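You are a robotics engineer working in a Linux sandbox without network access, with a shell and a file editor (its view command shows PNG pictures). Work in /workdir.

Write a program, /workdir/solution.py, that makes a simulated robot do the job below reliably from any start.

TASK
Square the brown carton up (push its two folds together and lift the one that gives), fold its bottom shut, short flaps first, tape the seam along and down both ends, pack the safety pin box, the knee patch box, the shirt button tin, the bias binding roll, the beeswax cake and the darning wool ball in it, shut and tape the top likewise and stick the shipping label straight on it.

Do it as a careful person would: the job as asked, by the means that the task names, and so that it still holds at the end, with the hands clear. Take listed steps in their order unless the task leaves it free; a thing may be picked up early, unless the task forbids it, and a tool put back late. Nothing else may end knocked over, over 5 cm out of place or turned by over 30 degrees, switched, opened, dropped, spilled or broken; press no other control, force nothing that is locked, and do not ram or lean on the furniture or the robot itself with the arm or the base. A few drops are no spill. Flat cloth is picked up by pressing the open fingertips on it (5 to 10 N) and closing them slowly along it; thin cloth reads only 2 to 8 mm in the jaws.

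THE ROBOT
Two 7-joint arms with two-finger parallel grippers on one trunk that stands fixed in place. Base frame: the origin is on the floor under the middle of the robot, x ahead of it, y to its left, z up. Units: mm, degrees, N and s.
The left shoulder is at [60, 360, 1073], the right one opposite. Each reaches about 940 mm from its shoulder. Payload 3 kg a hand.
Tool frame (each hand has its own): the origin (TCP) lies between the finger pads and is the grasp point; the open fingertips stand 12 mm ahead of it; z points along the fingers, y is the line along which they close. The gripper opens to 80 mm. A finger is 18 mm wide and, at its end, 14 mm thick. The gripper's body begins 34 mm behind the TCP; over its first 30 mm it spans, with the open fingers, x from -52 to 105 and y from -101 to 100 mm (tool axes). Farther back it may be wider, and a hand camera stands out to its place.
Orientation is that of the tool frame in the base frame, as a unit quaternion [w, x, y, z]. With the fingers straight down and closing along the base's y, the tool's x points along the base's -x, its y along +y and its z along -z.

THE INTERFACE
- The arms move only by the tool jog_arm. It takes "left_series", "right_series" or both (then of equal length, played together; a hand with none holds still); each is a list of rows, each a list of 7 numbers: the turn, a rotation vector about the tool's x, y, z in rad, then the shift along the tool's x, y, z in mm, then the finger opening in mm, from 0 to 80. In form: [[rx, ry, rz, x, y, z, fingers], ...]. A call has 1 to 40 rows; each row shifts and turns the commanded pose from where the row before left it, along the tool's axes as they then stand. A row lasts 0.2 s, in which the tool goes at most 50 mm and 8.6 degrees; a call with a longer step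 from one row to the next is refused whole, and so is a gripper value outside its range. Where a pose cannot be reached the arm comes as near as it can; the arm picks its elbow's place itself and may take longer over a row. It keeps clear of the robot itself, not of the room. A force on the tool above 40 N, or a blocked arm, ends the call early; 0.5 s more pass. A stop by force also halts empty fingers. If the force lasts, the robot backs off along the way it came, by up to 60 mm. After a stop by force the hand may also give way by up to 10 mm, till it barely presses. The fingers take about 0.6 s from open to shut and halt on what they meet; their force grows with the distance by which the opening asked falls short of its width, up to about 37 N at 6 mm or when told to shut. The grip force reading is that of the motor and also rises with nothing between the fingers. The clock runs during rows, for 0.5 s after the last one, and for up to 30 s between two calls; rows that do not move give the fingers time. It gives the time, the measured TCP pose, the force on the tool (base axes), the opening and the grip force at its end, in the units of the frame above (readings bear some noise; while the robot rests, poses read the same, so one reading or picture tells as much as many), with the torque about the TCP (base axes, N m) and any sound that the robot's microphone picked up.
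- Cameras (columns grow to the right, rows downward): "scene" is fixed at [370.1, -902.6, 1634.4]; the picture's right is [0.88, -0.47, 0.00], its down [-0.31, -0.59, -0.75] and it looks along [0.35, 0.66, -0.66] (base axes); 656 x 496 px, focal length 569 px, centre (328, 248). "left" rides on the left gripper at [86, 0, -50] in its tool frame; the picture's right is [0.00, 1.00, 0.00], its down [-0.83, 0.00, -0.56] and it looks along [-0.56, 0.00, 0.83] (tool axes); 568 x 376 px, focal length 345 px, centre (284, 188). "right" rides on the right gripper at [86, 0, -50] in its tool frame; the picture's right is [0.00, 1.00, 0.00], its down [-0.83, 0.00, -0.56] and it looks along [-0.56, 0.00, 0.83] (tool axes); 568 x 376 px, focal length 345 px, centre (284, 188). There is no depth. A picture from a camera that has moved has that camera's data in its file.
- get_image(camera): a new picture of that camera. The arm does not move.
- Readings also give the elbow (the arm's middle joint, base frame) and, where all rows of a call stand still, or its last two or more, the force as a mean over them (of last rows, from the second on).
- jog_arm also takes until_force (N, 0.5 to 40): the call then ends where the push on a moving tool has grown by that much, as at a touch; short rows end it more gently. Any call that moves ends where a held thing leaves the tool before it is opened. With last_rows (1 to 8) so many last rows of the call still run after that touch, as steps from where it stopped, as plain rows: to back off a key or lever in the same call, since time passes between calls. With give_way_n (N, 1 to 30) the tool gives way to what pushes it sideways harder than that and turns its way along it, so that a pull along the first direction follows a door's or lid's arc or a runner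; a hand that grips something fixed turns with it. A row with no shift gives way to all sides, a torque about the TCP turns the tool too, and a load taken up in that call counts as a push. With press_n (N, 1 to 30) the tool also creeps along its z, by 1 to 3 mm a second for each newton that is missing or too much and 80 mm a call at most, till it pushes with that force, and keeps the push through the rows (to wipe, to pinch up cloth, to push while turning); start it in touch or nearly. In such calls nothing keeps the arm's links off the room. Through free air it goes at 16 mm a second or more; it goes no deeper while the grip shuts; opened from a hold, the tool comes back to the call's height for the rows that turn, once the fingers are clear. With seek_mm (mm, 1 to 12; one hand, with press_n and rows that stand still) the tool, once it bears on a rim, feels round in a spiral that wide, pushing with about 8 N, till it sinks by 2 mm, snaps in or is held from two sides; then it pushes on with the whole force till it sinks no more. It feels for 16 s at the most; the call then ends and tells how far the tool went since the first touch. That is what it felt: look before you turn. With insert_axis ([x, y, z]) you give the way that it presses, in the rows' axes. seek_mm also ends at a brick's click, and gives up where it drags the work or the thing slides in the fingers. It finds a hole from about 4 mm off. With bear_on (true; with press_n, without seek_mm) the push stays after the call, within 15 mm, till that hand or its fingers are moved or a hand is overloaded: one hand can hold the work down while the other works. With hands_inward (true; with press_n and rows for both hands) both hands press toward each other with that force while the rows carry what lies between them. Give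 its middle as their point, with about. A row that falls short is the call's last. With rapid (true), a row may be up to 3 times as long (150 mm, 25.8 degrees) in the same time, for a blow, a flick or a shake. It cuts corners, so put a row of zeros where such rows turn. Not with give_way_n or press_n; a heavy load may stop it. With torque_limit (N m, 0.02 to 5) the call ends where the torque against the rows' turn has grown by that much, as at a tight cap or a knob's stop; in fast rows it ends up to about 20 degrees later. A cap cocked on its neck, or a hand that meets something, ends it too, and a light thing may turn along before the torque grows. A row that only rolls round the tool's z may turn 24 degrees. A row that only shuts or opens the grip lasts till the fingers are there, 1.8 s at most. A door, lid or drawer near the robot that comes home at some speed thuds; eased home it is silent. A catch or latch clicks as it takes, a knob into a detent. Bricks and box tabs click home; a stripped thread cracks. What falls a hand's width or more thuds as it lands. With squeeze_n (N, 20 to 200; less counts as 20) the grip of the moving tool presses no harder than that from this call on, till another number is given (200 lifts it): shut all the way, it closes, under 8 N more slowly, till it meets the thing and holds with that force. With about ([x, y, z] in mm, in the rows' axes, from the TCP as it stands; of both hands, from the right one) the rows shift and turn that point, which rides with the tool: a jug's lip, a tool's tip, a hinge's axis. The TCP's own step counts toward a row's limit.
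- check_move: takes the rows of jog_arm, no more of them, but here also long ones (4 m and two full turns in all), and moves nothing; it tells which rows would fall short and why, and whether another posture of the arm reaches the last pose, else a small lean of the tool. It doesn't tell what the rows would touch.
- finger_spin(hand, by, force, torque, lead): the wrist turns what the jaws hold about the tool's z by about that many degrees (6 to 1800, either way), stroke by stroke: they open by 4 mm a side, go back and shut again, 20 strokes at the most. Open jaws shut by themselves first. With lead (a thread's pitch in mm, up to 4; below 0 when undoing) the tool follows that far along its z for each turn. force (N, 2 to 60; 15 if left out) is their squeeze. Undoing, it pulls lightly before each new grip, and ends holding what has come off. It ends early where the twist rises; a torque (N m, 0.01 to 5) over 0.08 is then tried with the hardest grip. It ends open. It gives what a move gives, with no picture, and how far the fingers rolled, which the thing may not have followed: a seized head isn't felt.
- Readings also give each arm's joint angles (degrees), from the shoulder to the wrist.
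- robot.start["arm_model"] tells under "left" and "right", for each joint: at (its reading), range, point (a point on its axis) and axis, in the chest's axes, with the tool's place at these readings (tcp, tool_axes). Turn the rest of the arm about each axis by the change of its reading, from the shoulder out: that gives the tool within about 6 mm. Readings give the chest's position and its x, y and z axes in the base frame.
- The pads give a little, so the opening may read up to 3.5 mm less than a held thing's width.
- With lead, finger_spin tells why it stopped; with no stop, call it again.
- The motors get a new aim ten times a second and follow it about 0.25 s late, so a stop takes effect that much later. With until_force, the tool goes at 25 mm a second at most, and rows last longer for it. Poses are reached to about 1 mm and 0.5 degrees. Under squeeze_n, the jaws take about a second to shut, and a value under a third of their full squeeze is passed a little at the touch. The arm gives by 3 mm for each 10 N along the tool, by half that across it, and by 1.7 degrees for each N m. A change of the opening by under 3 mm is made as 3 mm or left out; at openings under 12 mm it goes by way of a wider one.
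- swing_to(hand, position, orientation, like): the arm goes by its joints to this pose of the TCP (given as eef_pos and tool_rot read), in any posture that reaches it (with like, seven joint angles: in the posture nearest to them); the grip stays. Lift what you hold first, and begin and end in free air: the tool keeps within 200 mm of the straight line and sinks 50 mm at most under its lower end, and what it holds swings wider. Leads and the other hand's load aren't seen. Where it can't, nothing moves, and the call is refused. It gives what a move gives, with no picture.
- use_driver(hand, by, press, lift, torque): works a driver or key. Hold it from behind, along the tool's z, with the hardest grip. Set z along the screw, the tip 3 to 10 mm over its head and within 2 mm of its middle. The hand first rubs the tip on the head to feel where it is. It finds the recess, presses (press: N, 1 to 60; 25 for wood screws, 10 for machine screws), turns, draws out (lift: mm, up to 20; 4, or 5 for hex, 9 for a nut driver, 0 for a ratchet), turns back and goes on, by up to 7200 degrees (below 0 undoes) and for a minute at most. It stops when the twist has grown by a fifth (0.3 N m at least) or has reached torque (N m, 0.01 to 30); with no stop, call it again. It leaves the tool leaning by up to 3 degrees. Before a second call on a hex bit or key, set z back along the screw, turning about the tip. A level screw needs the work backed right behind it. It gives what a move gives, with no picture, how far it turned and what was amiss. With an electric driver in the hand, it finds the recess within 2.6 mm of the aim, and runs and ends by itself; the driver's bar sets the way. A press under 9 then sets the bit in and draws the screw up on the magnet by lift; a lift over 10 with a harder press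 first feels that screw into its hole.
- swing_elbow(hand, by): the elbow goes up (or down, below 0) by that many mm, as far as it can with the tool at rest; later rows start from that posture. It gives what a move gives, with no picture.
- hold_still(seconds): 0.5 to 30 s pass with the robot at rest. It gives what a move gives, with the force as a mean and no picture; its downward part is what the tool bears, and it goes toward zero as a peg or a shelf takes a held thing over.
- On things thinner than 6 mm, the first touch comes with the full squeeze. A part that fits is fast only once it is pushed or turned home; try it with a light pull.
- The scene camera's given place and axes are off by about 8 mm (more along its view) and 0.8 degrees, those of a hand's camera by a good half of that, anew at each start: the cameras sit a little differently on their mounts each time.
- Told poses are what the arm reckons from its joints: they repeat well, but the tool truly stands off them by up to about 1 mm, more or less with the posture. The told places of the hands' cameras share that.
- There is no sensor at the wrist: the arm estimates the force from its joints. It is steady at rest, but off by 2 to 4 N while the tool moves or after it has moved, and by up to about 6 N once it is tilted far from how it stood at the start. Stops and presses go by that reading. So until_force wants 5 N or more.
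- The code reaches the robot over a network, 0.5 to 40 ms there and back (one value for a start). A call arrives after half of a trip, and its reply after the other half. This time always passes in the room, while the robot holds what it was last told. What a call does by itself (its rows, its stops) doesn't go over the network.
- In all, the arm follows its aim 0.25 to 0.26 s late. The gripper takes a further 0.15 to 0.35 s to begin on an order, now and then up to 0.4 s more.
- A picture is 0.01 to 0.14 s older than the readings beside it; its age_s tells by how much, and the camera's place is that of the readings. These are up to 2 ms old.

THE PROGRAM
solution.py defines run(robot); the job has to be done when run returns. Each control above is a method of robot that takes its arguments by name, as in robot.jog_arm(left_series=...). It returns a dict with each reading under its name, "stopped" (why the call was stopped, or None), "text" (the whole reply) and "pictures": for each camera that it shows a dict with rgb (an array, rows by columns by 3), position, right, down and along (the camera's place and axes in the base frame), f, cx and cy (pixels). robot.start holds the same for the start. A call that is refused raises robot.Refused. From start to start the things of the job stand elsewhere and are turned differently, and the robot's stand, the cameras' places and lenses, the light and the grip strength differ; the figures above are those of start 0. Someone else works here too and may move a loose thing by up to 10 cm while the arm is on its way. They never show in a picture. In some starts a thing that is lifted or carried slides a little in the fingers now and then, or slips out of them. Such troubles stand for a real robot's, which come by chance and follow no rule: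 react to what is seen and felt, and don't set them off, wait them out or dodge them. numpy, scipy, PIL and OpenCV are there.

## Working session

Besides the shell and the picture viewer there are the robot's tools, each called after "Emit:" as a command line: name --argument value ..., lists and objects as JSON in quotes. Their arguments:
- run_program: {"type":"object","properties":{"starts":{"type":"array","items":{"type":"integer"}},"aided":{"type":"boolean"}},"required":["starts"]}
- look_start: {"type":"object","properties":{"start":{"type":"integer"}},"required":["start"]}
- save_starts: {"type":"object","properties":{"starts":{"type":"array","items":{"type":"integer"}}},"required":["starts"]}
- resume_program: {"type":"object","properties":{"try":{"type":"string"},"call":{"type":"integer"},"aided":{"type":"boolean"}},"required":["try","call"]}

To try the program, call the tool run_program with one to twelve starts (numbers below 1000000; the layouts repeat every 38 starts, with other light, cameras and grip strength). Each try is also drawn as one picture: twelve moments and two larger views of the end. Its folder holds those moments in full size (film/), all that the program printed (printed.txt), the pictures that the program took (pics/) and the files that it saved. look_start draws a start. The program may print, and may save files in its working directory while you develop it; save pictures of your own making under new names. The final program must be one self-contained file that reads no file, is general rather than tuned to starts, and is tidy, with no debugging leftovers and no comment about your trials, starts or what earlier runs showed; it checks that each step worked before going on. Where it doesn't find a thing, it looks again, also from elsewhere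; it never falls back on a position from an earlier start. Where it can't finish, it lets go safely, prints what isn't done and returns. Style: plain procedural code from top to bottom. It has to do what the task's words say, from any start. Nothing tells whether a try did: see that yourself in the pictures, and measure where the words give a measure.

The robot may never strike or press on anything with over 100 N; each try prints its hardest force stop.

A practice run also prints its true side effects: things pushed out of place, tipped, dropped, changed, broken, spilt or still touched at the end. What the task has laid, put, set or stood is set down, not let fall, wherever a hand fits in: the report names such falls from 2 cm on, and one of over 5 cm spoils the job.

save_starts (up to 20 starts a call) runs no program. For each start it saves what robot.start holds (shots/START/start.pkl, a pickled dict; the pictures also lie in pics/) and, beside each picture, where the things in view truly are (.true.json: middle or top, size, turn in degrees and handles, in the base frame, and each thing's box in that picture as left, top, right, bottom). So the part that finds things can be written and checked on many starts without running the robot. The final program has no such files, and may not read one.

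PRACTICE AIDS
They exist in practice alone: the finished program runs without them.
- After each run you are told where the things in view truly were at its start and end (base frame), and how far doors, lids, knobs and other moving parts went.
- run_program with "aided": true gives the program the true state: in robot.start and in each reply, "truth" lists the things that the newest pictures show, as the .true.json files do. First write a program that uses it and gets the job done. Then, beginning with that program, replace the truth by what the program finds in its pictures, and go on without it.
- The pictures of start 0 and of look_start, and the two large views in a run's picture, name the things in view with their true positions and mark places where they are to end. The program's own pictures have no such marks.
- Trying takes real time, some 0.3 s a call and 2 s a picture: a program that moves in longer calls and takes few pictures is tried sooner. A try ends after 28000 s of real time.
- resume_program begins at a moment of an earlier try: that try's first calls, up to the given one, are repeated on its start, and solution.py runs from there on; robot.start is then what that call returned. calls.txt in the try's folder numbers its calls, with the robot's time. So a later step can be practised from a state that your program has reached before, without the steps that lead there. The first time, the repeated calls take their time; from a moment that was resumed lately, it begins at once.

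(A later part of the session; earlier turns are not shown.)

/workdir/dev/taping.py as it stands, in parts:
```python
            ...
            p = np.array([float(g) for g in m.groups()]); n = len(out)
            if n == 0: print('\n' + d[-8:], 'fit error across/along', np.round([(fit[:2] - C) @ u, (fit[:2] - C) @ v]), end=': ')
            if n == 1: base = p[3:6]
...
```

```bash
cd /workdir; python3 dev/taping.py 088 | sed 's/ fit error across\/along//' | cut -c1-520
```

```text
8_start0 [2. 1.]: -142,1191(0,0) P-132,1191(-2,-1) P-129,1190(-3,0) P-127,1191(-1,-2) P-127,1190(-4,-1) -114,1248(-2,1)rr P-101,1250(-2,7)r P-101,1250(-2,8) -80,1250(-2,6)r -79,1250(-1,8) 233,1190(0,6)rrrrr 290,1088(-0,5)r 316,1074(-3,-1) P310,1078(6,-2)r P301,1087(5,-2) P300,1088(8,-2) P287,1095(4,-1)r P286,1095(7,-0) 294,1094(-2,-1) 294,1094(-2,-1) 269,1275(-1,-1)S -139,1302(-1,-1) 
8_start0 [ 0. -3.]: -146,1117(0,0) P-135,1118(1,0) P-131,1118(1,-0) P-127,1117(-1,1) P-125,1118(-2,-1) P-124,1118(-3,-0)r P-122,1117(-3,1)rS P-120,1117(-4,0) -108,1177(-1,6)rrrS P-96,1177(-2,8) -75,1177(0,5)r -75,1177(-1,7) 238,1117(-0,7)rrrrrr 295,1015(0,5) 295,1014(1,5) 322,1002(1,0) P312,1004(2,1) P311,1004(3,1)r P312,1004(7,-1) P302,1014(4,-1)r P302,1014(7,1) P288,1022(6,-1)rrS 297,1021(1,-0) 298,1021(1,-1) 271,1202(0,1)S -136,1230(1,0) 
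_start16 [-0.  1.]: -143,1189(0,0) P-132,1190(0,-0) P-128,1190(0,-1) P-125,1189(-2,-1) P-124,1190(-4,-1) -114,1247(-3,2)rrr P-100,1250(-1,8) -79,1250(-1,8)r 233,1190(1,7)rrrrrr 291,1086(2,4)r 318,1072(1,-1) P311,1076(7,-1)r P302,1086(7,-0) P289,1093(5,-0)r P288,1094(5,-1) P288,1094(8,0) 296,1093(1,-1) 296,1093(1,-1) 271,1274(1,0)S -137,1302(1,-1) 
_start16 [-1. -3.]: -148,1118(0,0) P-137,1118(-0,0) P-133,1117(-0,1) P-130,1118(1,1) P-126,1117(-1,2)r P-124,1118(-3,1)rS P-123,1118(-4,1) P-123,1118(-4,1) -108,1177(-1,7)rr P-96,1177(-1,8) -74,1177(0,8)r 237,1116(0,7)rrrrrr 295,1015(0,3) 295,1015(-0,3) 295,1015(0,3) 323,1002(0,-0) P313,1005(2,-0) P312,1005(5,0) P312,1005(5,0)r P303,1014(6,1)r P290,1022(5,0)rrS P289,1022(6,1) 298,1022(1,0) 298,1022(1,0) 272,1202(-0,1)S -135,1230(1,1) 
_start17 [0. 2.]: -143,1190(0,0) P-132,1190(-1,2) P-129,1190(0,1) P-125,1190(-2,2) P-123,1190(-3,1) P-123,1191(-4,1) -112,1249(-4,4)rrr P-97,1252(-1,12) P-96,1252(-0,10) -76,1252(-0,9)r -75,1252(1,10) 233,1190(0,9)rrrrr 295,1088(3,6)r 322,1074(2,2) P313,1077(5,-1) P313,1078(6,-0) P304,1087(6,-0)r P290,1095(7,-0)r 301,1094(0,1) 275,1275(2,1)S -133,1303(4,2) 
_start20 [1. 2.]: -143,1191(0,0) P-131,1191(1,0) P-128,1190(-1,-0) P-126,1191(-4,0) -115,1248(-2,0)rr P-102,1250(-1,5)r P-101,1250(-0,6) P-101,1250(-1,9) -80,1250(-2,10)r -80,1250(-0,10) 233,1189(-1,7)rrrrrr 290,1086(1,6)r 316,1072(1,0) P312,1076(9,-1)r P312,1076(7,-1) P302,1086(7,-1)r P289,1094(9,-1)r P289,1093(6,-1) 298,1093(1,-0) 271,1274(1,-2)S -135,1301(1,0) 
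_start20 [-0. -1.]: -144,1117(0,0) P-134,1117(-0,1) P-130,1117(0,1) P-127,1117(-1,1) P-124,1117(-3,1) P-124,1117(-3,1)r P-122,1117(-4,1) -111,1176(-3,5)rrS P-100,1176(-6,4) P-100,1176(-6,6) P-100,1176(-5,8) -78,1174(-6,3)g 147,1113(0,4)grrr 203,1012(2,4)r 229,1000(2,9)g P219,1002(2,6)g P217,1003(3,7)g P216,1003(3,6)g P213,1002(3,6)g P211,1002(3,7)gr P210,1003(3,7)g P208,1004(3,6)g P206,1003(3,7)g P204,1003(3,7)g P202,1003(3,7)g P201,1003(2,6)g P199,1003(2,7)g P197,1003(2,6)g P195,1003(2,6)g 
_start24 [2. 0.]: -144,1190(0,0) P-133,1191(-2,0) P-131,1190(-1,-0) P-128,1190(-2,0) P-127,1190(-4,1) P-125,1190(-4,0) -115,1248(-3,4)rrr P-102,1250(-1,8) -81,1250(-1,8)r 232,1190(-1,7)rrrrr 290,1087(-0,4)r 317,1073(1,1) P310,1077(7,-0)r P301,1087(6,-0) P288,1094(7,-0)r 298,1094(-0,-1) 271,1275(0,-1)S -136,1303(0,0) 
_start24 [-0. -4.]: -148,1117(0,0) P-137,1117(0,1) P-134,1117(-1,1) P-130,1117(-1,0) P-128,1117(-2,0) P-126,1117(-3,0) P-125,1117(-5,0) -113,1175(-1,2)rr P-101,1175(-1,5) P-101,1175(-1,8) -80,1175(-1,8)r -80,1175(0,9) 234,1115(-1,7)rrrrrr 290,1013(-1,6)r 316,999(0,2) P309,1003(6,2)r P301,1012(5,-0) P301,1013(6,0) P287,1020(4,0)rrS P286,1021(6,1) 294,1019(-1,2) 267,1200(-1,1)S -137,1229(-1,1) 
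_start27 [-0.  1.]: 
8_start3 [-0.  1.]: -144,1191(0,0) P-133,1192(-1,1) P-129,1191(-1,2) P-126,1191(-4,2) -115,1249(-3,2)rr P-103,1250(-3,10)r -80,1250(-3,6)r 231,1190(-1,5)rrrrr 289,1088(-2,4)r 316,1075(-1,0) P311,1079(6,0)r P301,1088(5,1)r P301,1088(6,1) P287,1096(5,-0)r P288,1096(6,0) 295,1096(-2,1) 268,1276(-3,-0)S -139,1303(-0,0) 
8_start3 [-1. -4.]: -148,1118(0,0) P-136,1118(0,0) P-133,1118(0,0) P-129,1118(-1,0) P-127,1117(-3,1) P-126,1117(-3,0) P-125,1118(-4,1)r -112,1176(0,3)rr P-100,1176(-1,3) P-100,1176(-1,7) -78,1176(-1,8)r 233,1116(1,7)rrrrrr 292,1014(1,6)r 317,1001(1,-0) P309,1005(6,-1)r P301,1013(4,-2) P300,1014(7,-1) P287,1021(8,-1)rrS 296,1021(1,-2) 296,1021(1,-1) 269,1201(0,0)S -136,1228(1,-1) 
_start31 [1. 1.]: -143,1190(0,0) P-132,1190(-0,-1) P-129,1190(-2,1) P-126,1190(-4,1) P-126,1191(-4,2) -114,1248(-2,1)rrr P-102,1250(-1,5) P-102,1250(-1,8) -80,1250(-0,9)r -80,1250(-1,10) 233,1188(1,6)rrrrrr 290,1085(1,5)r 316,1072(1,0) P312,1077(9,1)r P311,1075(7,1) P302,1086(7,-1)r P288,1093(5,1)r P288,1093(7,2) 297,1093(-1,2) 271,1273(1,1)S -137,1302(0,1) 
_start31 [ 1. -2.]: -147,1117(0,0) P-136,1117(0,2) P-132,1118(0,2) P-128,1117(-2,1) P-126,1117(-3,2)r P-125,1117(-4,2) -113,1175(-2,4)r P-100,1175(-2,5)r P-100,1175(-2,8) -79,1175(-1,9)r -79,1175(-1,9) 234,1114(-2,8)rrrrrr 291,1013(-1,7)r 317,998(-0,2) P308,1002(3,2) P309,1002(5,3)r P300,1012(4,2) P300,1012(6,2) P286,1020(7,3)rrS 295,1019(-0,4) 270,1200(-0,0)S -137,1229(-1,4) 
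_start33 [2. 2.]: -142,1190(0,0) P-132,1190(1,1) P-128,1190(-0,1) P-125,1190(-2,1) P-124,1190(-3,0) P-122,1190(-4,0) -109,1249(-1,6)rrr P-96,1249(-1,10) -76,1249(-1,9)r 237,1188(-1,6)rrrrrr 295,1086(1,5) 296,1086(1,5) 295,1086(1,5) 321,1073(-2,-2) P312,1076(0,-2) P310,1076(2,-2) P310,1077(7,-1)r P301,1086(7,0) P287,1093(6,-0)r 297,1094(0,0) 296,1093(0,1) 271,1274(0,1)S -137,1302(2,1) 
_start33 [ 1. -1.]: -145,1116(0,0) P-134,1118(-0,-3) P-130,1118(-0,-3) P-127,1117(-3,-3) P-126,1117(-4,-2) P-125,1117(-4,-3) -114,1175(-3,3)rr P-101,1176(-4,5) P-101,1176(-3,5) P-101,1176(-3,7) -81,1175(-4,10)r -81,1175(-4,11) 233,1114(0,8)rrrrrr 291,1012(-2,5)r 316,999(-1,-1) P309,1003(7,-0)r P300,1012(5,1) P300,1012(7,0) P286,1020(6,-0)rrS 295,1019(-0,0) 295,1019(1,-0) 269,1200(-2,-2)S -139,1228(0,-0) 
8_start6 [-1.  1.]: -143,1190(0,0) P-131,1190(-2,1) P-130,1190(-0,-0) P-126,1190(-2,-0) P-124,1190(-4,-1) -114,1248(-3,2)rr P-102,1251(-2,8) -80,1251(-2,8)r 231,1190(-0,6)rrrrr 287,1087(-1,6)r 318,1074(-1,1) P311,1078(8,1)r P302,1086(8,0) P287,1094(5,0)r P287,1094(5,0) P286,1096(7,0) 294,1095(-0,0) 294,1094(-1,1) 267,1275(0,-0)S -140,1302(1,-0) 
8_start6 [-2. -2.]: -147,1117(0,0) P-136,1118(-0,0) P-131,1118(-1,0) P-129,1117(0,0) P-125,1118(-1,0)r P-123,1117(-4,1) P-123,1118(-5,1) -113,1176(-3,4)rrrS P-100,1177(-2,8) -78,1177(-2,8)r 234,1117(0,6)rrrrrr 292,1015(-0,6)r 319,1001(-0,0) P311,1004(4,0)r P313,1004(6,1) P304,1014(4,1)r P304,1014(7,-0) P290,1022(6,-0)rrS 298,1022(-1,-0) 297,1021(-1,-1) 272,1202(-0,0)S -137,1229(-0,1) 
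8_start9 [0. 0.]: -144,1190(0,0) P-134,1191(1,-1) P-130,1191(-1,-1) P-126,1191(-1,-1) P-124,1191(-3,-1) P-124,1191(-4,-0) -111,1250(-2,2)rrr P-99,1252(-1,6) P-99,1251(-0,7) -78,1252(-1,10)r -76,1251(-1,9) 236,1189(1,4)rrrrrr 294,1087(0,3)r 319,1073(1,-1) P311,1077(4,-1)r P311,1077(7,-1) P302,1086(7,-2)r P288,1094(5,-2)r P288,1094(6,-1) 297,1094(0,-2) 271,1275(1,-3)S -136,1302(0,-2) 
8_start9 [-1. -2.]: -146,1117(0,0) P-135,1118(2,-1) P-131,1118(1,-1) P-128,1118(0,-0) P-124,1118(-3,0)r P-123,1118(-4,1) -111,1177(-4,5)rrS P-98,1178(-1,7) P-97,1178(-1,9) -77,1178(-2,9)r -77,1178(-1,10) 236,1117(0,7)rrrrrr 294,1015(-0,4)r 320,1002(1,0) P313,1005(6,-1)r P303,1015(4,-2) P303,1015(6,-2) P289,1023(5,0)rrS P289,1023(7,1) 298,1022(-1,-1) 272,1203(-0,-1)S -135,1230(1,-2) 
```

```bash
cd /workdir; ls; wc -l src/*.py; cat src/a_core.py
```

```text
__pycache__
b.sh
crop.sh
dev
ex.sh
l.sh
lg.sh
mk.sh
pics
runs
shots
solution.py
src
src_v1
start0
two.sh
  320 src/a_core.py
  214 src/b_vision.py
  141 src/c_find.py
  777 src/d_job.py
    3 src/dev_cfg.py
   55 src/dev_log.py
   30 src/dev_run.py
   19 src/dev_survey.py
 1559 total
"""Squares a flat carton up, shuts and tapes its bottom, packs it, shuts and tapes its top and labels it.

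Units are mm, degrees and N. A pose is (position, rotation matrix) in the base frame, a waypoint is a pose
with an optional finger opening, and a place is (x, y, yaw) of a thing on the bench.
"""
import contextlib
import itertools
import math

import cv2
import numpy as np
from scipy import ndimage
from scipy.optimize import least_squares
from scipy.spatial.transform import Rotation

X, Y, Z = np.eye(3)
HANDS = ("left", "right")
SIDE = {"left": 1, "right": -1}
SHOULDER = {hand: np.array([60.0, 360 * SIDE[hand], 1073]) for hand in HANDS}

BENCH = 880.0
TRAY_FLOOR = BENCH + 5
LABEL_LEVEL = BENCH + 75
BOTTOM_HINGE, BOTTOM = BENCH + 163.5, BENCH + 168     # short flaps' creases and the shut face, bottom up
TOP_HINGE, TOP = BENCH + 91.5, BENCH + 95             # the same, upright

# Points and directions in the tool frame
TIP = np.array([0.0, 0.0, 12.0])
TIP_EDGE = np.array([-9.0, 0.0, 12.0])                # the fingertips' edge away from the camera
ROLLER = np.array([-185.5, -31.5, 14.5])              # the held tape gun's roller
HAND_BODY = np.array([(x, y, z) for x, ys in ((-18, 101), (18, 101), (-52, 20), (105, 14)) for y in (-ys, 0, ys) for z in (-40, -170)])
CAMERA_AT = np.array([86.0, 0.0, -50.0])
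CAMERA_ALONG = np.array([-0.563, 0.0, 0.8265])

ROUND = range(0, 360, 10)
ITEMS = {   # grips: the directions, in the item's axes, along which the fingers may lie, and its width between them
    "safety pin box": dict(height=22, stack=1, grips=[(0, 44), (90, 62), (180, 44), (270, 62)]),
    "knee patch box": dict(height=26, stack=-1, grips=[(0, 48), (90, 66), (180, 48), (270, 66)]),
    "shirt button tin": dict(height=24, stack=1, grips=[(yaw, 50) for yaw in ROUND]),
    "bias binding roll": dict(height=28, stack=-1, grips=[(yaw, 50) for yaw in ROUND]),
    "beeswax cake": dict(height=22, stack=-1, grips=[(yaw, 42) for yaw in range(30, 360, 60)]),
    "darning wool ball": dict(height=32, stack=1, grips=[(yaw, 52) for yaw in ROUND]),
}

CELL = 4                                              # the map of the bench that pictures are laid on
MAP_X, MAP_Y = np.arange(300, 1040, CELL), np.arange(-800, 720, CELL)

state = {}


class Trouble(Exception):
    """A step did not work."""


class Miss(Trouble):
    """The fingers missed or met a thing; the step can be tried again."""


class Slip(Miss):
    """A thing slipped out of the fingers."""


def need(condition, otherwise, kind=Trouble):
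    if not condition:
        raise kind(otherwise)


# ---------------------------------------------------------------- geometry

def sin(degrees):
    return math.sin(math.radians(degrees))


def cos(degrees):
    return math.cos(math.radians(degrees))


def vec(*numbers):
    return np.array(numbers, float)


def unit(v):
    return v / np.linalg.norm(v)


def heading(yaw):
    return vec(cos(yaw), sin(yaw), 0)


def yaw_of(v):
    return math.degrees(math.atan2(v[1], v[0]))


def wrap(angle, period=360):
    return (angle + period / 2) % period - period / 2


def turn(axis, degrees):
    return Rotation.from_rotvec(unit(axis) * math.radians(degrees)).as_matrix()


def spot(place, x, y, z):
    """The point at x, y in a place's own axes, at height z."""
    return vec(place[0], place[1], z) + heading(place[2]) * x + heading(place[2] + 90) * y


def sides(place):
    """A place's x and y axes. A carton's x runs across it, away from the robot, and its y along it, to the left."""
    return heading(place[2]), heading(place[2] + 90)


def axes(z, x):
    """The tool's orientation with these z and x axes."""
    return np.column_stack([x, np.cross(z, x), z])


def lean(toward, degrees, camera=-1):
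    """Fingers down and leaning toward a level direction, the camera on that side (1) or on the other (-1)."""
    return axes(toward * sin(degrees) - Z * cos(degrees), camera * (toward * cos(degrees) + Z * sin(degrees)))


def put(local, point, R, *opening):
    """The waypoint that puts a point of the tool frame at a point of the room."""
    return (point - R @ np.asarray(local, float), R, *opening)


def shifted(waypoint, by):
    return (waypoint[0] + by, *waypoint[1:])


def at_height(waypoint, z):
    return shifted(waypoint, Z * (z - waypoint[0][2]))


# ---------------------------------------------------------------- moving the arms

def begin(robot):
    state.clear()
    state.update(robot=robot, reading=robot.start, chest=np.array(robot.start["chest position"], float))
    state["model"] = {hand: {key: np.array(value, float) for key, value in robot.start["arm_model"][hand].items()}
                      for hand in HANDS}
    state["aim"] = {hand: pose(hand) for hand in HANDS}
    state["opening"] = {hand: 80.0 for hand in HANDS}
    state["mount"] = {hand: np.zeros(6) for hand in HANDS}
    state.update(edge=0, flaps=np.zeros(4), sounds="", shear=0, taped=None, unpacked=list(ITEMS), level={1: BENCH + 3.5, -1: BENCH + 3.5})


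def pose(hand):
    w, x, y, z = state["reading"][hand + "_tool_rot"]
    return np.array(state["reading"][hand + "_eef_pos"], float), Rotation.from_quat([x, y, z, w]).as_matrix()


def aim(hand):
    return state["aim"][hand]


def force(hand):
    return np.array(state["reading"][hand + "_ft_force"], float)


def gap(hand):
    return state["reading"][hand + "_finger_gap"]


def joints(hand):
    return np.array(state["reading"][hand + "_joint angles"], float)


def heard(sound):
    """Whether the microphone has picked this sound up since the last time of asking."""
    sounds, state["sounds"] = state["sounds"], ""
    return sound in sounds


def row_steps(ways, mm, deg, starts):
    """Cuts the hands' ways into rows of at most mm and deg, keeping the hands in step from waypoint to waypoint."""
    steps = {hand: [(*starts[hand][:2], state["opening"][hand])] for hand in ways}
    for i in range(max(map(len, ways.values()))):
        legs, count = {}, 1
        for hand, way in ways.items():
            p, R, opening = steps[hand][-1]
            goal = way[min(i, len(way) - 1)]
            spin = Rotation.from_matrix(R.T @ goal[1]).as_rotvec()
            legs[hand] = p, R, goal[0] - p, spin, goal[2] if len(goal) > 2 else opening
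            count = max(count, math.ceil(np.linalg.norm(goal[0] - p) / mm), math.ceil(np.degrees(np.linalg.norm(spin)) / deg))
        for hand, (p, R, shift, spin, opening) in legs.items():
            steps[hand] += [(p + shift * k / count, R @ Rotation.from_rotvec(spin * k / count).as_matrix(), opening)
                            for k in range(1, count + 1)]
    return steps


def took(reading):
    """Keeps the reading after a move. Returns False where until_force ended the move early."""
    state["reading"], stopped = reading, reading["stopped"]
    state["sounds"] += "".join(line for line in reading["text"].splitlines() if line.startswith("heard"))
    if stopped:
        state["aim"] = {hand: pose(hand) for hand in HANDS}
        need("left the tool" not in stopped, "a thing slipped out of the fingers", Slip)
        need("as was asked" in stopped, "a hand met something", Miss)
    return not stopped


def move(left=None, right=None, mm=35.0, deg=7.0, **options):
    """Moves the hands through lists of waypoints. Returns False where until_force ended the move early."""
    steps = row_steps({hand: way for hand, way in zip(HANDS, (left, right)) if way}, mm, deg, state["aim"])
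    for first in range(1, len(next(iter(steps.values()))), 40):
        series = {}
        for hand, way in steps.items():
            part = [aim(hand)] + way[first:first + 40]
            series[hand + "_series"] = [
                [float(v) for v in (*Rotation.from_matrix(a[1].T @ b[1]).as_rotvec(), *(a[1].T @ (b[0] - a[0])), b[2])]
                for a, b in zip(part, part[1:])]
            state["aim"][hand], state["opening"][hand] = part[-1][:2], part[-1][2]
        if not took(state["robot"].jog_arm(**series, **options)):
            return False
        for hand in steps:
            if hand + " hand out of reach" in state["reading"]["text"]:
                shortfall, state["aim"][hand] = np.linalg.norm(aim(hand)[0] - pose(hand)[0]), pose(hand)
                need(shortfall < 12, "a pose was out of reach")
    return True


def fingers(hand, opening, **options):
    move(**{hand: [(*aim(hand), opening)] * (4 if opening else 1)}, **options)


def arm_shape(hand, angles, goal):
    """How far the tool is from a pose at these joint angles, how each joint changes that, and the elbow's inward swing."""
    model = state["model"][hand]
    turns = Rotation.from_rotvec(model["axis"] * np.radians(angles - model["at"])[:, None]).as_matrix()
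    R, shift, points, spindles = np.eye(3), state["chest"], [], []
    for joint_turn, point, axis in zip(turns, model["point"], model["axis"]):
        points.append(R @ point + shift)
        spindles.append(R @ axis)
        R = R @ joint_turn
        shift = points[-1] - R @ point
    tcp, points, spindles = R @ model["tcp"] + shift, np.array(points), np.array(spindles)
    miss = np.r_[tcp - goal[0], 200 * Rotation.from_matrix(R @ model["tool_axes"].T @ goal[1].T).as_rotvec()]
    slope = np.radians(np.hstack([np.cross(spindles, tcp - points), 200 * spindles]).T)
    reach, upper_arm = unit(points[5] - points[1]), points[3] - points[1]
    up = unit(Z - reach * reach[2])
    return miss, slope, math.degrees(math.atan2(SIDE[hand] * upper_arm @ np.cross(reach, up), upper_arm @ up))


def postures(hand, goal, elbow):
    """Sets of joint angles that reach a pose with the elbow near that swing."""
    low, high = state["model"][hand]["range"].T

    def misses(angles):
        miss, _, swung = arm_shape(hand, angles, goal)
        return np.r_[miss, wrap(swung - elbow) / 20, (angles - (low + high) / 2) / 500]

    bearing = yaw_of(goal[0] - 200 * goal[1][:, 2] - SHOULDER[hand]) * -SIDE[hand]
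    found = []
    for twist, roll in itertools.product((-100, 0, 100), (-130, 40)):
        seed = np.clip(vec(bearing, 15, 0, 95, twist, 70, roll), low + 9, high - 9)
        fit = least_squares(misses, seed, bounds=(low + 8, high - 8), ftol=1e-4, max_nfev=40)
        mirrored = np.r_[wrap(fit.x[0] + 180), -fit.x[1], wrap(fit.x[2] + 180), fit.x[3:]]
        for angles in (fit.x, mirrored):
            if np.linalg.norm(fit.fun[:6]) < 2 and all(np.abs(angles - other).max() > 5 for other in found):
                found.append(angles)
    return found


def comfort(hand, angles, way, elbow):
    """How well a posture suits a way: joints that stay clear of their stops, an elbow that ends near its swing."""
    low, high = state["model"][hand]["range"].T
    room, travel = 25, np.abs(angles - joints(hand))[:3].max()
    for goal in row_steps({hand: way}, 25, 6, {hand: way[0]})[hand]:
        for _ in range(2):
            miss, slope, swung = arm_shape(hand, angles, goal)
            angles = angles - slope.T @ np.linalg.solve(slope @ slope.T + 0.02 * np.eye(6), miss)
        room = min(room, *(angles - low), *(high - angles), 30 - 3 * np.linalg.norm(miss))
    return room - abs(wrap(swung - elbow)) / 4 - travel / 30


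def swing_straight(hand, goal, then=(), elbow=0, allowed=lambda angles: True):
    """Takes a hand to a pose by its joints, in a posture that suits the way it then has to go. Returns whether it could."""
    choices = []
    for change in (0, 25, -25, 50, -50):
        choices += [(comfort(hand, angles, [goal, *then], elbow), list(angles))
                    for angles in filter(allowed, postures(hand, goal, elbow + change))]
        if choices and max(choices)[0] > 12:
            break
    need(choices, "no posture reaches a pose")
    x, y, z, w = Rotation.from_matrix(goal[1]).as_quat()
    for _, angles in sorted(choices, reverse=True)[:4]:
        try:
            reading = state["robot"].swing_to(hand=hand, position=goal[0].tolist(), orientation=[w, x, y, z], like=angles)
        except state["robot"].Refused:
            continue
        state["aim"][hand] = goal[:2]
        return took(reading)
    return False


def swing(hand, goal, *how):
    """Swings a hand through free air to a pose, if need be by way of a pose higher up."""
    if not swing_straight(hand, goal, *how):
        higher = at_height(((aim(hand)[0] + goal[0] + SHOULDER[hand] + X * 450) / 3, lean(X, 0)), 1230)
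        need(swing_straight(hand, higher) and swing_straight(hand, goal, *how), "the arm found no way to a pose")


def park(hand):
    swing(hand, (vec(420, 430 * SIDE[hand], 1230), lean(X, 0)))


def back_off(hand):
    """Opens the fingers, draws them back and lifts the hand."""
    fingers(hand, min(max(gap(hand) + 12, 30), 80))
    p, R = aim(hand)
    if p[2] < 1150:
        back = p - R[:, 2] * 60
        move(**{hand: [(back, R), at_height((back - unit(back - SHOULDER[hand]) * 40, R), 1160)]}, mm=20)


def viewpoint(target, distance, R):
    """The pose with this orientation from which the hand's camera looks straight at a point."""
    return put(CAMERA_AT + CAMERA_ALONG * distance, target, R)
```

```bash
cd /workdir; cat src/b_vision.py
```

```text
# ---------------------------------------------------------------- shapes, as lists of convex parts

def block(xs, ys, zs):
    return np.array([(x, y, z) for x in xs for y in ys for z in zs], float)


def prism(x, y, radii, zs, corners=24):
    return np.array([(x + r * sin(a), y + r * cos(a), z) for r, z in zip(radii, zs) for a in np.arange(corners) * 360 / corners])


def placed(parts, place):
    """Takes parts from a thing's own axes, with heights over the bench, into the room."""
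    return [part @ turn(Z, place[2]).T + vec(place[0], place[1], BENCH) for part in parts]


def carton_parts(form, shear, flaps):
    """The carton's twelve panels. The flaps at the end that is worked on lean in by their angles: near, right, far, left."""
    side = vec(sin(shear), -cos(shear), 0) * 150.5
    corners = [vec(-75.25, 110, 0), vec(-75.25, -110, 0)]
    corners += [corner + side for corner in corners[::-1]]
    other_end = 0 if form in ("flat", "lying", "sleeve", "bottom up") else 90
    parts = []
    for i, angle in enumerate(flaps):
        a, b = corners[i], corners[(i + 1) % 4]
        run, half = unit(b - a), (46, 42)[i % 2]
        outside = np.cross(run, Z)
        parts.append([end + Z * z + outside * t for end in (a, b) for z in (-half, half) for t in (0, 3.5)])
        for up, bend in ((Z, angle), (-Z, other_end)):
            length, face = up * cos(bend) - outside * sin(bend), outside * cos(bend) + up * sin(bend)
            parts.append([end + up * half + length * r + face * t for end in (a + run * 2.5, b - run * 2.5)
                          for r in (0, 75) for t in (0, 3.5)])
    parts = np.array(parts)
    if form in ("flat", "lying"):
        return parts[..., ::-1] * (-1, 1, 1) + (0, 75, 78.75)
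    if form == "on its side":
        return parts[..., ::-1] * (-1, 1, 1) + (0, 0, 78.75)
    return parts + Z * (121 if other_end == 0 else 49.5)


GUN_ROLL, GUN_ROLLER = prism(36.6, 9.1, (54.8, 54.8), (5, 54)), prism(140.2, -50, (13, 13), (5, 53), 12)
GUN_FRAME = np.vstack([block([127], [-44], (5, 54)), block([70], [52], (5, 54)), block([0], [-39], (0, 5)), block([135], [-49], (0, 5))])
GUN_HANDLE = block((-154, -94, -34), (-29, -7), (11, 47))
HELD_LABEL = [block((-19, 57), (-38, 38), (95, 95.2)), np.vstack([block([-19], (-38, 38), [95]), block([-39], (-38, 38), [127])])]
THINGS = {   # colour, parts, and the angle after which the thing looks the same again
    "safety pin box": ("red", [block((-31, 31), (-22, 22), (5, 27))], 180),
    "knee patch box": ("green", [block((-33, 33), (-24, 24), (5, 31))], 180),
    "shirt button tin": ("blue", [prism(0, 0, (23.5, 25), (5, 29))], 1),
    "bias binding roll": ("pink", [prism(0, 0, (24, 24.5), (5, 33))], 1),
    "beeswax cake": ("yellow", [prism(0, 0, (24.5, 20.7), (5, 27), 6)], 60),
    "darning wool ball": ("grey", [prism(0, 0, (20, 26.5, 26.5, 20), (5, 15, 27, 37))], 1),
    "tray": ("brown", [block((-150, 150), (-100, 100), (0, 14))], 180),
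    "tape gun": ("brown or black", [GUN_ROLL, GUN_ROLLER, GUN_FRAME], 360),
    "label": ("white", [block((-57, 57), (-38, 38), (75, 75.2))], 180),
    "flat carton": ("brown", [block((-121, 121), (-185, 185), (0, 10))], 180),
}


# ---------------------------------------------------------------- seeing

def photo(hand):
    """A picture from a hand's camera, with a mask for each colour that matters."""
    view = {key: np.asarray(value) for key, value in state["robot"].get_image(camera=hand)["pictures"][hand].items()}
    return coloured({**view, "hand": hand}, gap(hand))


def coloured(view, opening):
    smooth = cv2.GaussianBlur(view["rgb"].astype(np.float32) / 255, (0, 0), 0.7)
    hue, strength, light = cv2.split(cv2.cvtColor(smooth, cv2.COLOR_RGB2HSV))
    hue = (hue + 60) % 360 - 60
    rows, columns = np.indices(hue.shape)
    clear = (rows < 268) | (np.abs(columns - view["cx"]) < opening * 1.7 - 40)

    def tint(low, high, least):
        return (hue > low) & (hue < high) & (strength > least)

    def solid(mask):
        return ndimage.binary_fill_holes(cv2.morphologyEx(mask.astype(np.uint8), cv2.MORPH_CLOSE, np.ones((5, 5))))

    bench = tint(135, 205, 0.09) & clear
    bench_hue, bench_light = (np.median(hue[bench]), np.median(light[bench])) if bench.sum() > 2000 else (170, 0.6)
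    light /= bench_light
    brown, dark, white = tint(0, 75, 0.12), (light < 0.45) & clear, solid((strength < 0.15) & (light > 0.95))
    feeder = ndimage.binary_erosion((light < 0.72) & (strength < 0.28) & clear, iterations=3)
    masks = {"bench": bench, "brown": brown, "dark": dark, "brown or black": brown | dark,
             "red": solid(tint(-8, 14, 0.28)), "pink": solid(tint(-55, 10, 0.13) & (strength < 0.55)),
             "green": solid(ndimage.binary_opening(tint(75, bench_hue - 25, 0.13), np.ones((3, 3)))), "blue": solid(tint(205, 250, 0.3)),
             "yellow": solid(tint(33, 62, 0.64 - (hue - 35) / 60)), "grey": (strength < 0.22) & (light < 1.1), "pale": white,
             "white": ndimage.binary_propagation(white & ndimage.binary_dilation(feeder, iterations=8), mask=white)}
    return {**view, "clear": clear, "masks": {name: mask & clear for name, mask in masks.items()}}


def project(view, points, mount=None):
    """Pixels of points in the room. mount is how far the camera is shifted (mm) and turned (degrees) on its hand."""
    mount = state["mount"][view["hand"]] if mount is None else mount
    seen = (points - view["position"]) @ np.column_stack([view["right"], view["down"], view["along"]]) - mount[:3]
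    seen = seen - np.cross(np.radians(mount[3:]), seen)
    return seen[..., :2] / np.maximum(seen[..., 2:], 20) * view["f"] + (view["cx"] - 0.5, view["cy"] - 0.5)


def read(mask, pixels):
    return ndimage.map_coordinates(mask.astype(np.float32), [pixels[..., 1], pixels[..., 0]], order=1)


def top_view(views, colour, height):
    """A map of the bench at a height: 1 where the pictures show the colour, -1 where they show another, else 0."""
    cells = np.dstack([*np.meshgrid(MAP_X, MAP_Y, indexing="ij"), np.full((len(MAP_X), len(MAP_Y)), BENCH + height)])
    pixels = [project(view, cells) for view in views]
    seen = sum(read(view["clear"], at) for view, at in zip(views, pixels))
    shown = sum(read(view["masks"][colour], at) for view, at in zip(views, pixels))
    return ((2 * shown - seen) / np.maximum(seen, 1)).astype(np.float32)


def likely_places(name, views, near, within):
    """Three places near a point at which a thing's footprint fits its colour, with none of that colour round it."""
    colour, parts, period = THINGS[name]
    chart = top_view(views, colour, parts[0][:, 2].max() - 4)
    chart[MAP_X < state["edge"] - 10] = -1
    half = int(np.linalg.norm(np.vstack(parts)[:, :2], axis=1).max() / CELL) + 6
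    yaws, fits = np.arange(0, period, 6), []
    for yaw in yaws:
        inside = np.zeros((2 * half + 1,) * 2, np.uint8)
        for part in placed(parts, (0, 0, yaw)):
            cv2.fillConvexPoly(inside, cv2.convexHull(np.round(part[:, 1::-1] / CELL + half).astype(np.int32)), 1)
        rim = inside - cv2.erode(inside, np.ones((7, 7)))
        around = cv2.dilate(inside, np.ones((7, 7))) - inside
        pattern = (rim / rim.sum() - around / around.sum()).astype(np.float32)
        fits.append(cv2.filter2D(chart, -1, pattern, borderType=cv2.BORDER_CONSTANT))
    best, places = np.max(fits, axis=0), []
    best[np.hypot(MAP_X[:, None] - near[0], MAP_Y - near[1]) > within] = -9
    for _ in range(3):
        i, j = np.unravel_index(best.argmax(), best.shape)
        places.append(vec(MAP_X[i], MAP_Y[j], yaws[np.argmax([fit[i, j] for fit in fits])]))
        best[np.hypot(MAP_X[:, None] - MAP_X[i], MAP_Y - MAP_Y[j]) < 35] = -9
    return places


def silhouette(view, parts):
    """Points on the outline that the parts make in a picture, as weights of their corners, and the outward normals."""
    pixels = [project(view, part) for part in parts]
    cover = np.zeros(view["clear"].shape, np.uint8)
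    first, edges = 0, []
    for corners in pixels:
        hull = cv2.convexHull(corners.astype(np.float32), returnPoints=False).ravel()
        cv2.fillConvexPoly(cover, np.round(corners[hull] * 16).astype(np.int32), 1, shift=4)
        for a, b in zip(hull, np.roll(hull, -1)):
            step = corners[b] - corners[a]
            count = min(100, round(np.linalg.norm(step) / 5))
            edges += [(first + a, first + b, (k + 0.5) / count, *unit(vec(step[1], -step[0]))) for k in range(count)]
        first += len(corners)
    edges = np.array(edges).reshape(-1, 5)
    weights = np.zeros((len(edges), first))
    for end, share in ((0, 1 - edges[:, 2]), (1, edges[:, 2])):
        weights[np.arange(len(edges)), edges[:, end].astype(int)] = share
    points, normals = project(view, weights @ np.vstack(parts)), edges[:, 3:]
    keep = (read(cover, points + 2.5 * normals) < 0.1) & (read(view["clear"], points) > 0.9)
    return weights[keep], normals[keep], points[keep]


def edge_offsets(view, colour, points, normals, reach):
    """How far along each normal the picture passes from the colour to its background; NaN where it does not."""
    steps = np.arange(-reach - 2, reach + 2.1, 0.5)
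    pixels = points[:, None] + normals[:, None] * steps[:, None]
    inside = read(view["masks"][colour], pixels)
    outside = read(view["masks"]["bench"] if "brown" in colour else view["clear"] & ~view["masks"][colour], pixels)
    border = (outside[:, 4:-5] < 0.5) & (outside[:, 5:-4] >= 0.5) & (inside[:, :-9] > 0.5) & (outside[:, 9:] > 0.5)
    offsets = np.where(border, steps[4:-5] + 0.25, 1e3)
    nearest = offsets[np.arange(len(points)), np.abs(offsets).argmin(axis=1)]
    return np.where(nearest < 1e3, nearest, np.nan)


def fit_shape(shape, colour, guess, spread, views, calibrate=False):
    """Adjusts a shape's numbers till its outline lies on the pictures' edges. Returns them and the share that then does.

    With calibrate, the cameras' mounts are adjusted along with them."""
    count = len(guess)
    start = np.r_[guess, 0, np.zeros(12 * calibrate)]
    spread = np.r_[spread, 0.5, np.tile([3, 3, 3, 0.35, 0.35, 0.35], 2 * calibrate)]
    x = start
    for reach in (30, 20, 12, 6, 3, 3):
        parts, targets, total, close = shape(x[:count]), [], 0, 0
        for view in views:
            weights, normals, points = silhouette(view, parts)
            offsets = edge_offsets(view, colour, points, normals, reach)
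            found = np.isfinite(offsets)
            targets.append((view, weights[found], normals[found], points[found] + normals[found] * offsets[found, None]))
            near = np.abs(offsets - x[count]) < 2
            plain = sum(read(view["masks"]["bench"], points + normals * off) for off in (-4, 4)) > 0.5
            total, close = total + np.sum(near | plain | ("brown" not in colour)), close + near.sum()

        def misses(numbers):
            corners = np.vstack(shape(numbers[:count]))
            mounts = dict(zip(HANDS, numbers[count + 1:].reshape(-1, 6)))
            return np.concatenate([np.sum((project(view, weights @ corners, mounts.get(view["hand"])) - target) * normals, axis=1)
                                   + numbers[count] for view, weights, normals, target in targets])

        for _ in range(3):
            miss = misses(x)
            slope = np.column_stack([(misses(x + step) - miss) * 100 for step in np.diag(spread) / 100])
            trust = 0.25 / (1 + (miss / (reach / 3)) ** 2)
            x = x - spread * np.linalg.solve(slope.T * trust @ slope + np.eye(len(x)), slope.T @ (trust * miss) + (x - start) / spread)
        if calibrate:
            state["mount"] = dict(zip(HANDS, x[count + 1:].reshape(2, 6)))
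    return x[:count], close / max(total, 20)


def find_in(name, views, near, within):
    """A thing's place near a point as these pictures show it, or None."""
    colour, parts, period = THINGS[name]
    fits = [fit_shape(lambda x: placed(parts, x), colour, guess, (10, 10, 8 if period > 1 else 0.01), views)
            for guess in likely_places(name, views, near, within)]
    place, share = max(fits, key=lambda fit: fit[1])
    return vec(*place[:2], wrap(place[2], period)) if share > 0.55 else None
```

```bash
cd /workdir; cat src/c_find.py
```

```text
# ---------------------------------------------------------------- finding things

def look_down(hand, x, y):
    swing(hand, viewpoint(vec(np.clip(x, 520, 780), y, BENCH), 480, lean(X, 34, 1)))
    return photo(hand)


def search(name, hand, near, within):
    """Looks for a thing from several places above the bench."""
    for dx, dy in ((0, 0), (-120, 0), (120, 0), (0, 150), (0, -150)):
        place = find_in(name, [look_down(hand, near[0] + dx, near[1] + dy)], near, within)
        if place is not None:
            return place
    raise Trouble(f"the {name} was not found")


def has_moved(name, hand):
    """Finds a thing again, from where the hand is or else from above. Returns whether the hand has to aim anew."""
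    before, place = state[name], find_in(name, [photo(hand)], state[name], 125)
    searched = place is None
    if searched:
        place = search(name, hand, before, 200)
    state[name] = vec(*place[:2], before[2] + wrap(place[2] - before[2], THINGS[name][2]))
    return searched or np.abs(state[name] - before).max() > 15


def still_there(name, hand):
    """Whether a thing, of which the hand's camera may see only a part, is where it was last found."""
    colour, parts, _ = THINGS[name]
    place, share = fit_shape(lambda x: placed(parts, x), colour, state[name], (10, 10, 2), [photo(hand)])
    return share > 0.35 and np.linalg.norm(place[:2] - state[name][:2]) < 8


def bench_edge(views):
    """How far ahead the bench begins."""
    chart = top_view(views, "bench", 0)
    share = (chart > 0).sum(axis=1) / np.maximum((chart != 0).sum(axis=1), 60)
    return MAP_X[np.convolve(share, np.repeat((1, -1), 10), "same")[MAP_X < 660].argmax()]


def slots_first(flat, views):
    """The flat carton's place, turned so that the slots in its upper layer lie left of its middle."""
    def darkness(y):
        lines = [placed([block((*range(-110, -54, 5), *range(55, 111, 5)), [y + off], [11])], flat)[0] for off in range(-8, 9)]
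        return max(sum(read(view["masks"]["dark"], project(view, line)).sum() for view in views) for line in lines)

    return vec(*flat[:2], wrap(flat[2] + (0 if darkness(35) > darkness(-35) else 180)))


def find_flat(near):
    """Looks for the flat carton from above."""
    for dy in (0, -120, 120):
        views = [look_down("right", near[0] + dx, near[1] + dy) for dx in (90, -70)]
        flat = find_in("flat carton", views, near, 250)
        if flat is not None:
            flat, *_, share = fit_carton(slots_first(flat, views), "flat", views)
            if share > 0.8:
                return flat
    raise Trouble("the flat carton was not found")


def calibrate(guess):
    """Looks at the flat carton from six sides to learn how each camera sits on its hand. Returns its place, or None."""
    views = []
    for hand in HANDS:
        state["mount"][hand] = np.zeros(6)
        for R in (lean(X, 34, 1), lean(-Y * SIDE[hand], 10), lean(X, 0)):
            swing(hand, viewpoint(spot(guess, 0, 0, BENCH), 420, R))
            views.append(photo(hand))
        park(hand)
    flat, *_, share = fit_carton(slots_first(fit_carton(guess, "flat", views)[0], views), "flat", views, calibrate=True)
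    return flat if share > 0.78 else None


def survey():
    """Finds everything on the bench. Returns the flat carton's place."""
    views = []
    for hand, ys in (("left", [290]), ("right", [-420, -70])):
        views += [look_down(hand, x, y) for y in ys for x in (760, 560)]
        park(hand)
    state["edge"] = bench_edge(views)

    def locate(name, hand, near, within):
        state[name] = find_in(name, views, near, within)
        if state[name] is None:
            state[name] = search(name, hand, near, within)
            park(hand)
        return state[name]

    for guess in likely_places("flat carton", views, (640, -60), 280):
        flat = calibrate(guess)
        if flat is not None:
            break
    need(flat is not None, "the flat carton was not found")
    locate("tape gun", "right", (660, -370), 300)
    locate("label", "right", (600, -530), 300)
    tray = locate("tray", "left", (700, 280), 350)
    for name in ITEMS:
        locate(name, "left", tray, 170)
    return flat


def fit_carton(place, form, views, calibrate=False):
    """The carton's place, its walls' angle, its flaps' angles, and the share of its outline that fits the pictures."""
    shear, give = {"flat": (2, 0.5), "lying": (32, 12), "sleeve": (32, 12)}.get(form, (90, 2))
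    flaps, flap_give = {"open": (state["flaps"], 15), "bottom up": (88, 4), "shut": (88, 4)}.get(form, (0, 3))
    x, share = fit_shape(lambda x: placed(carton_parts(form, x[3], x[4:]), x), "brown", np.r_[place, shear, np.zeros(4) + flaps],
                         (12, 12, 6, give, *[flap_give] * 4), views, calibrate)
    return x[:3], x[3], x[4:], share


def find_carton(form, views):
    """Finds the carton near its last place and keeps what was seen. Returns whether it has this form."""
    fit = fit_carton(state["box"], form, views)
    if fit[3] < 0.8:
        others = [fit_carton(state["box"] + (dx, dy, 0), form, views) for dx in range(-90, 91, 45) for dy in range(-90, 91, 45)]
        fit = fit_carton(max(others, key=lambda other: other[3])[0], form, views)
    if fit[3] > 0.6:
        state["box"], state["shear"] = fit[:2]
        state["flaps"] = fit[2] if form == "open" else state["flaps"]
    return fit[3] > 0.6


def views_of_carton(hands, height, back=0):
    """Pictures of the carton from two sides: from both hands, or from the right one while the left one holds it."""
    middle = spot(state["box"], 0, 0, BENCH + height)
    lookouts = [("right", 95), ("right", 50)] if len(hands) == 1 else [("left", -50), ("right", 50)]
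    views = []
    for hand, yaw in sorted(lookouts, key=lambda lookout: SIDE[lookout[0]] * aim(lookout[0])[0][1]):
        swing(hand, viewpoint(middle - Y * 60 * (state["shear"] < 60), 430 + back, lean(heading(yaw), 10)))
        views += [photo(hand)] if len(hands) == 1 else []
    return views or [photo(hand) for hand in hands]


def look_at_carton(form, hands=HANDS):
    """Checks that the carton has this form, if need be with a second look from farther off. Returns its place."""
    height = 100 if form in ("sleeve", "bottom up") else 50
    need(any(find_carton(form, views_of_carton(hands, height, back)) for back in (0, 70)), f"the carton was not found {form}")
    return state["box"]
```

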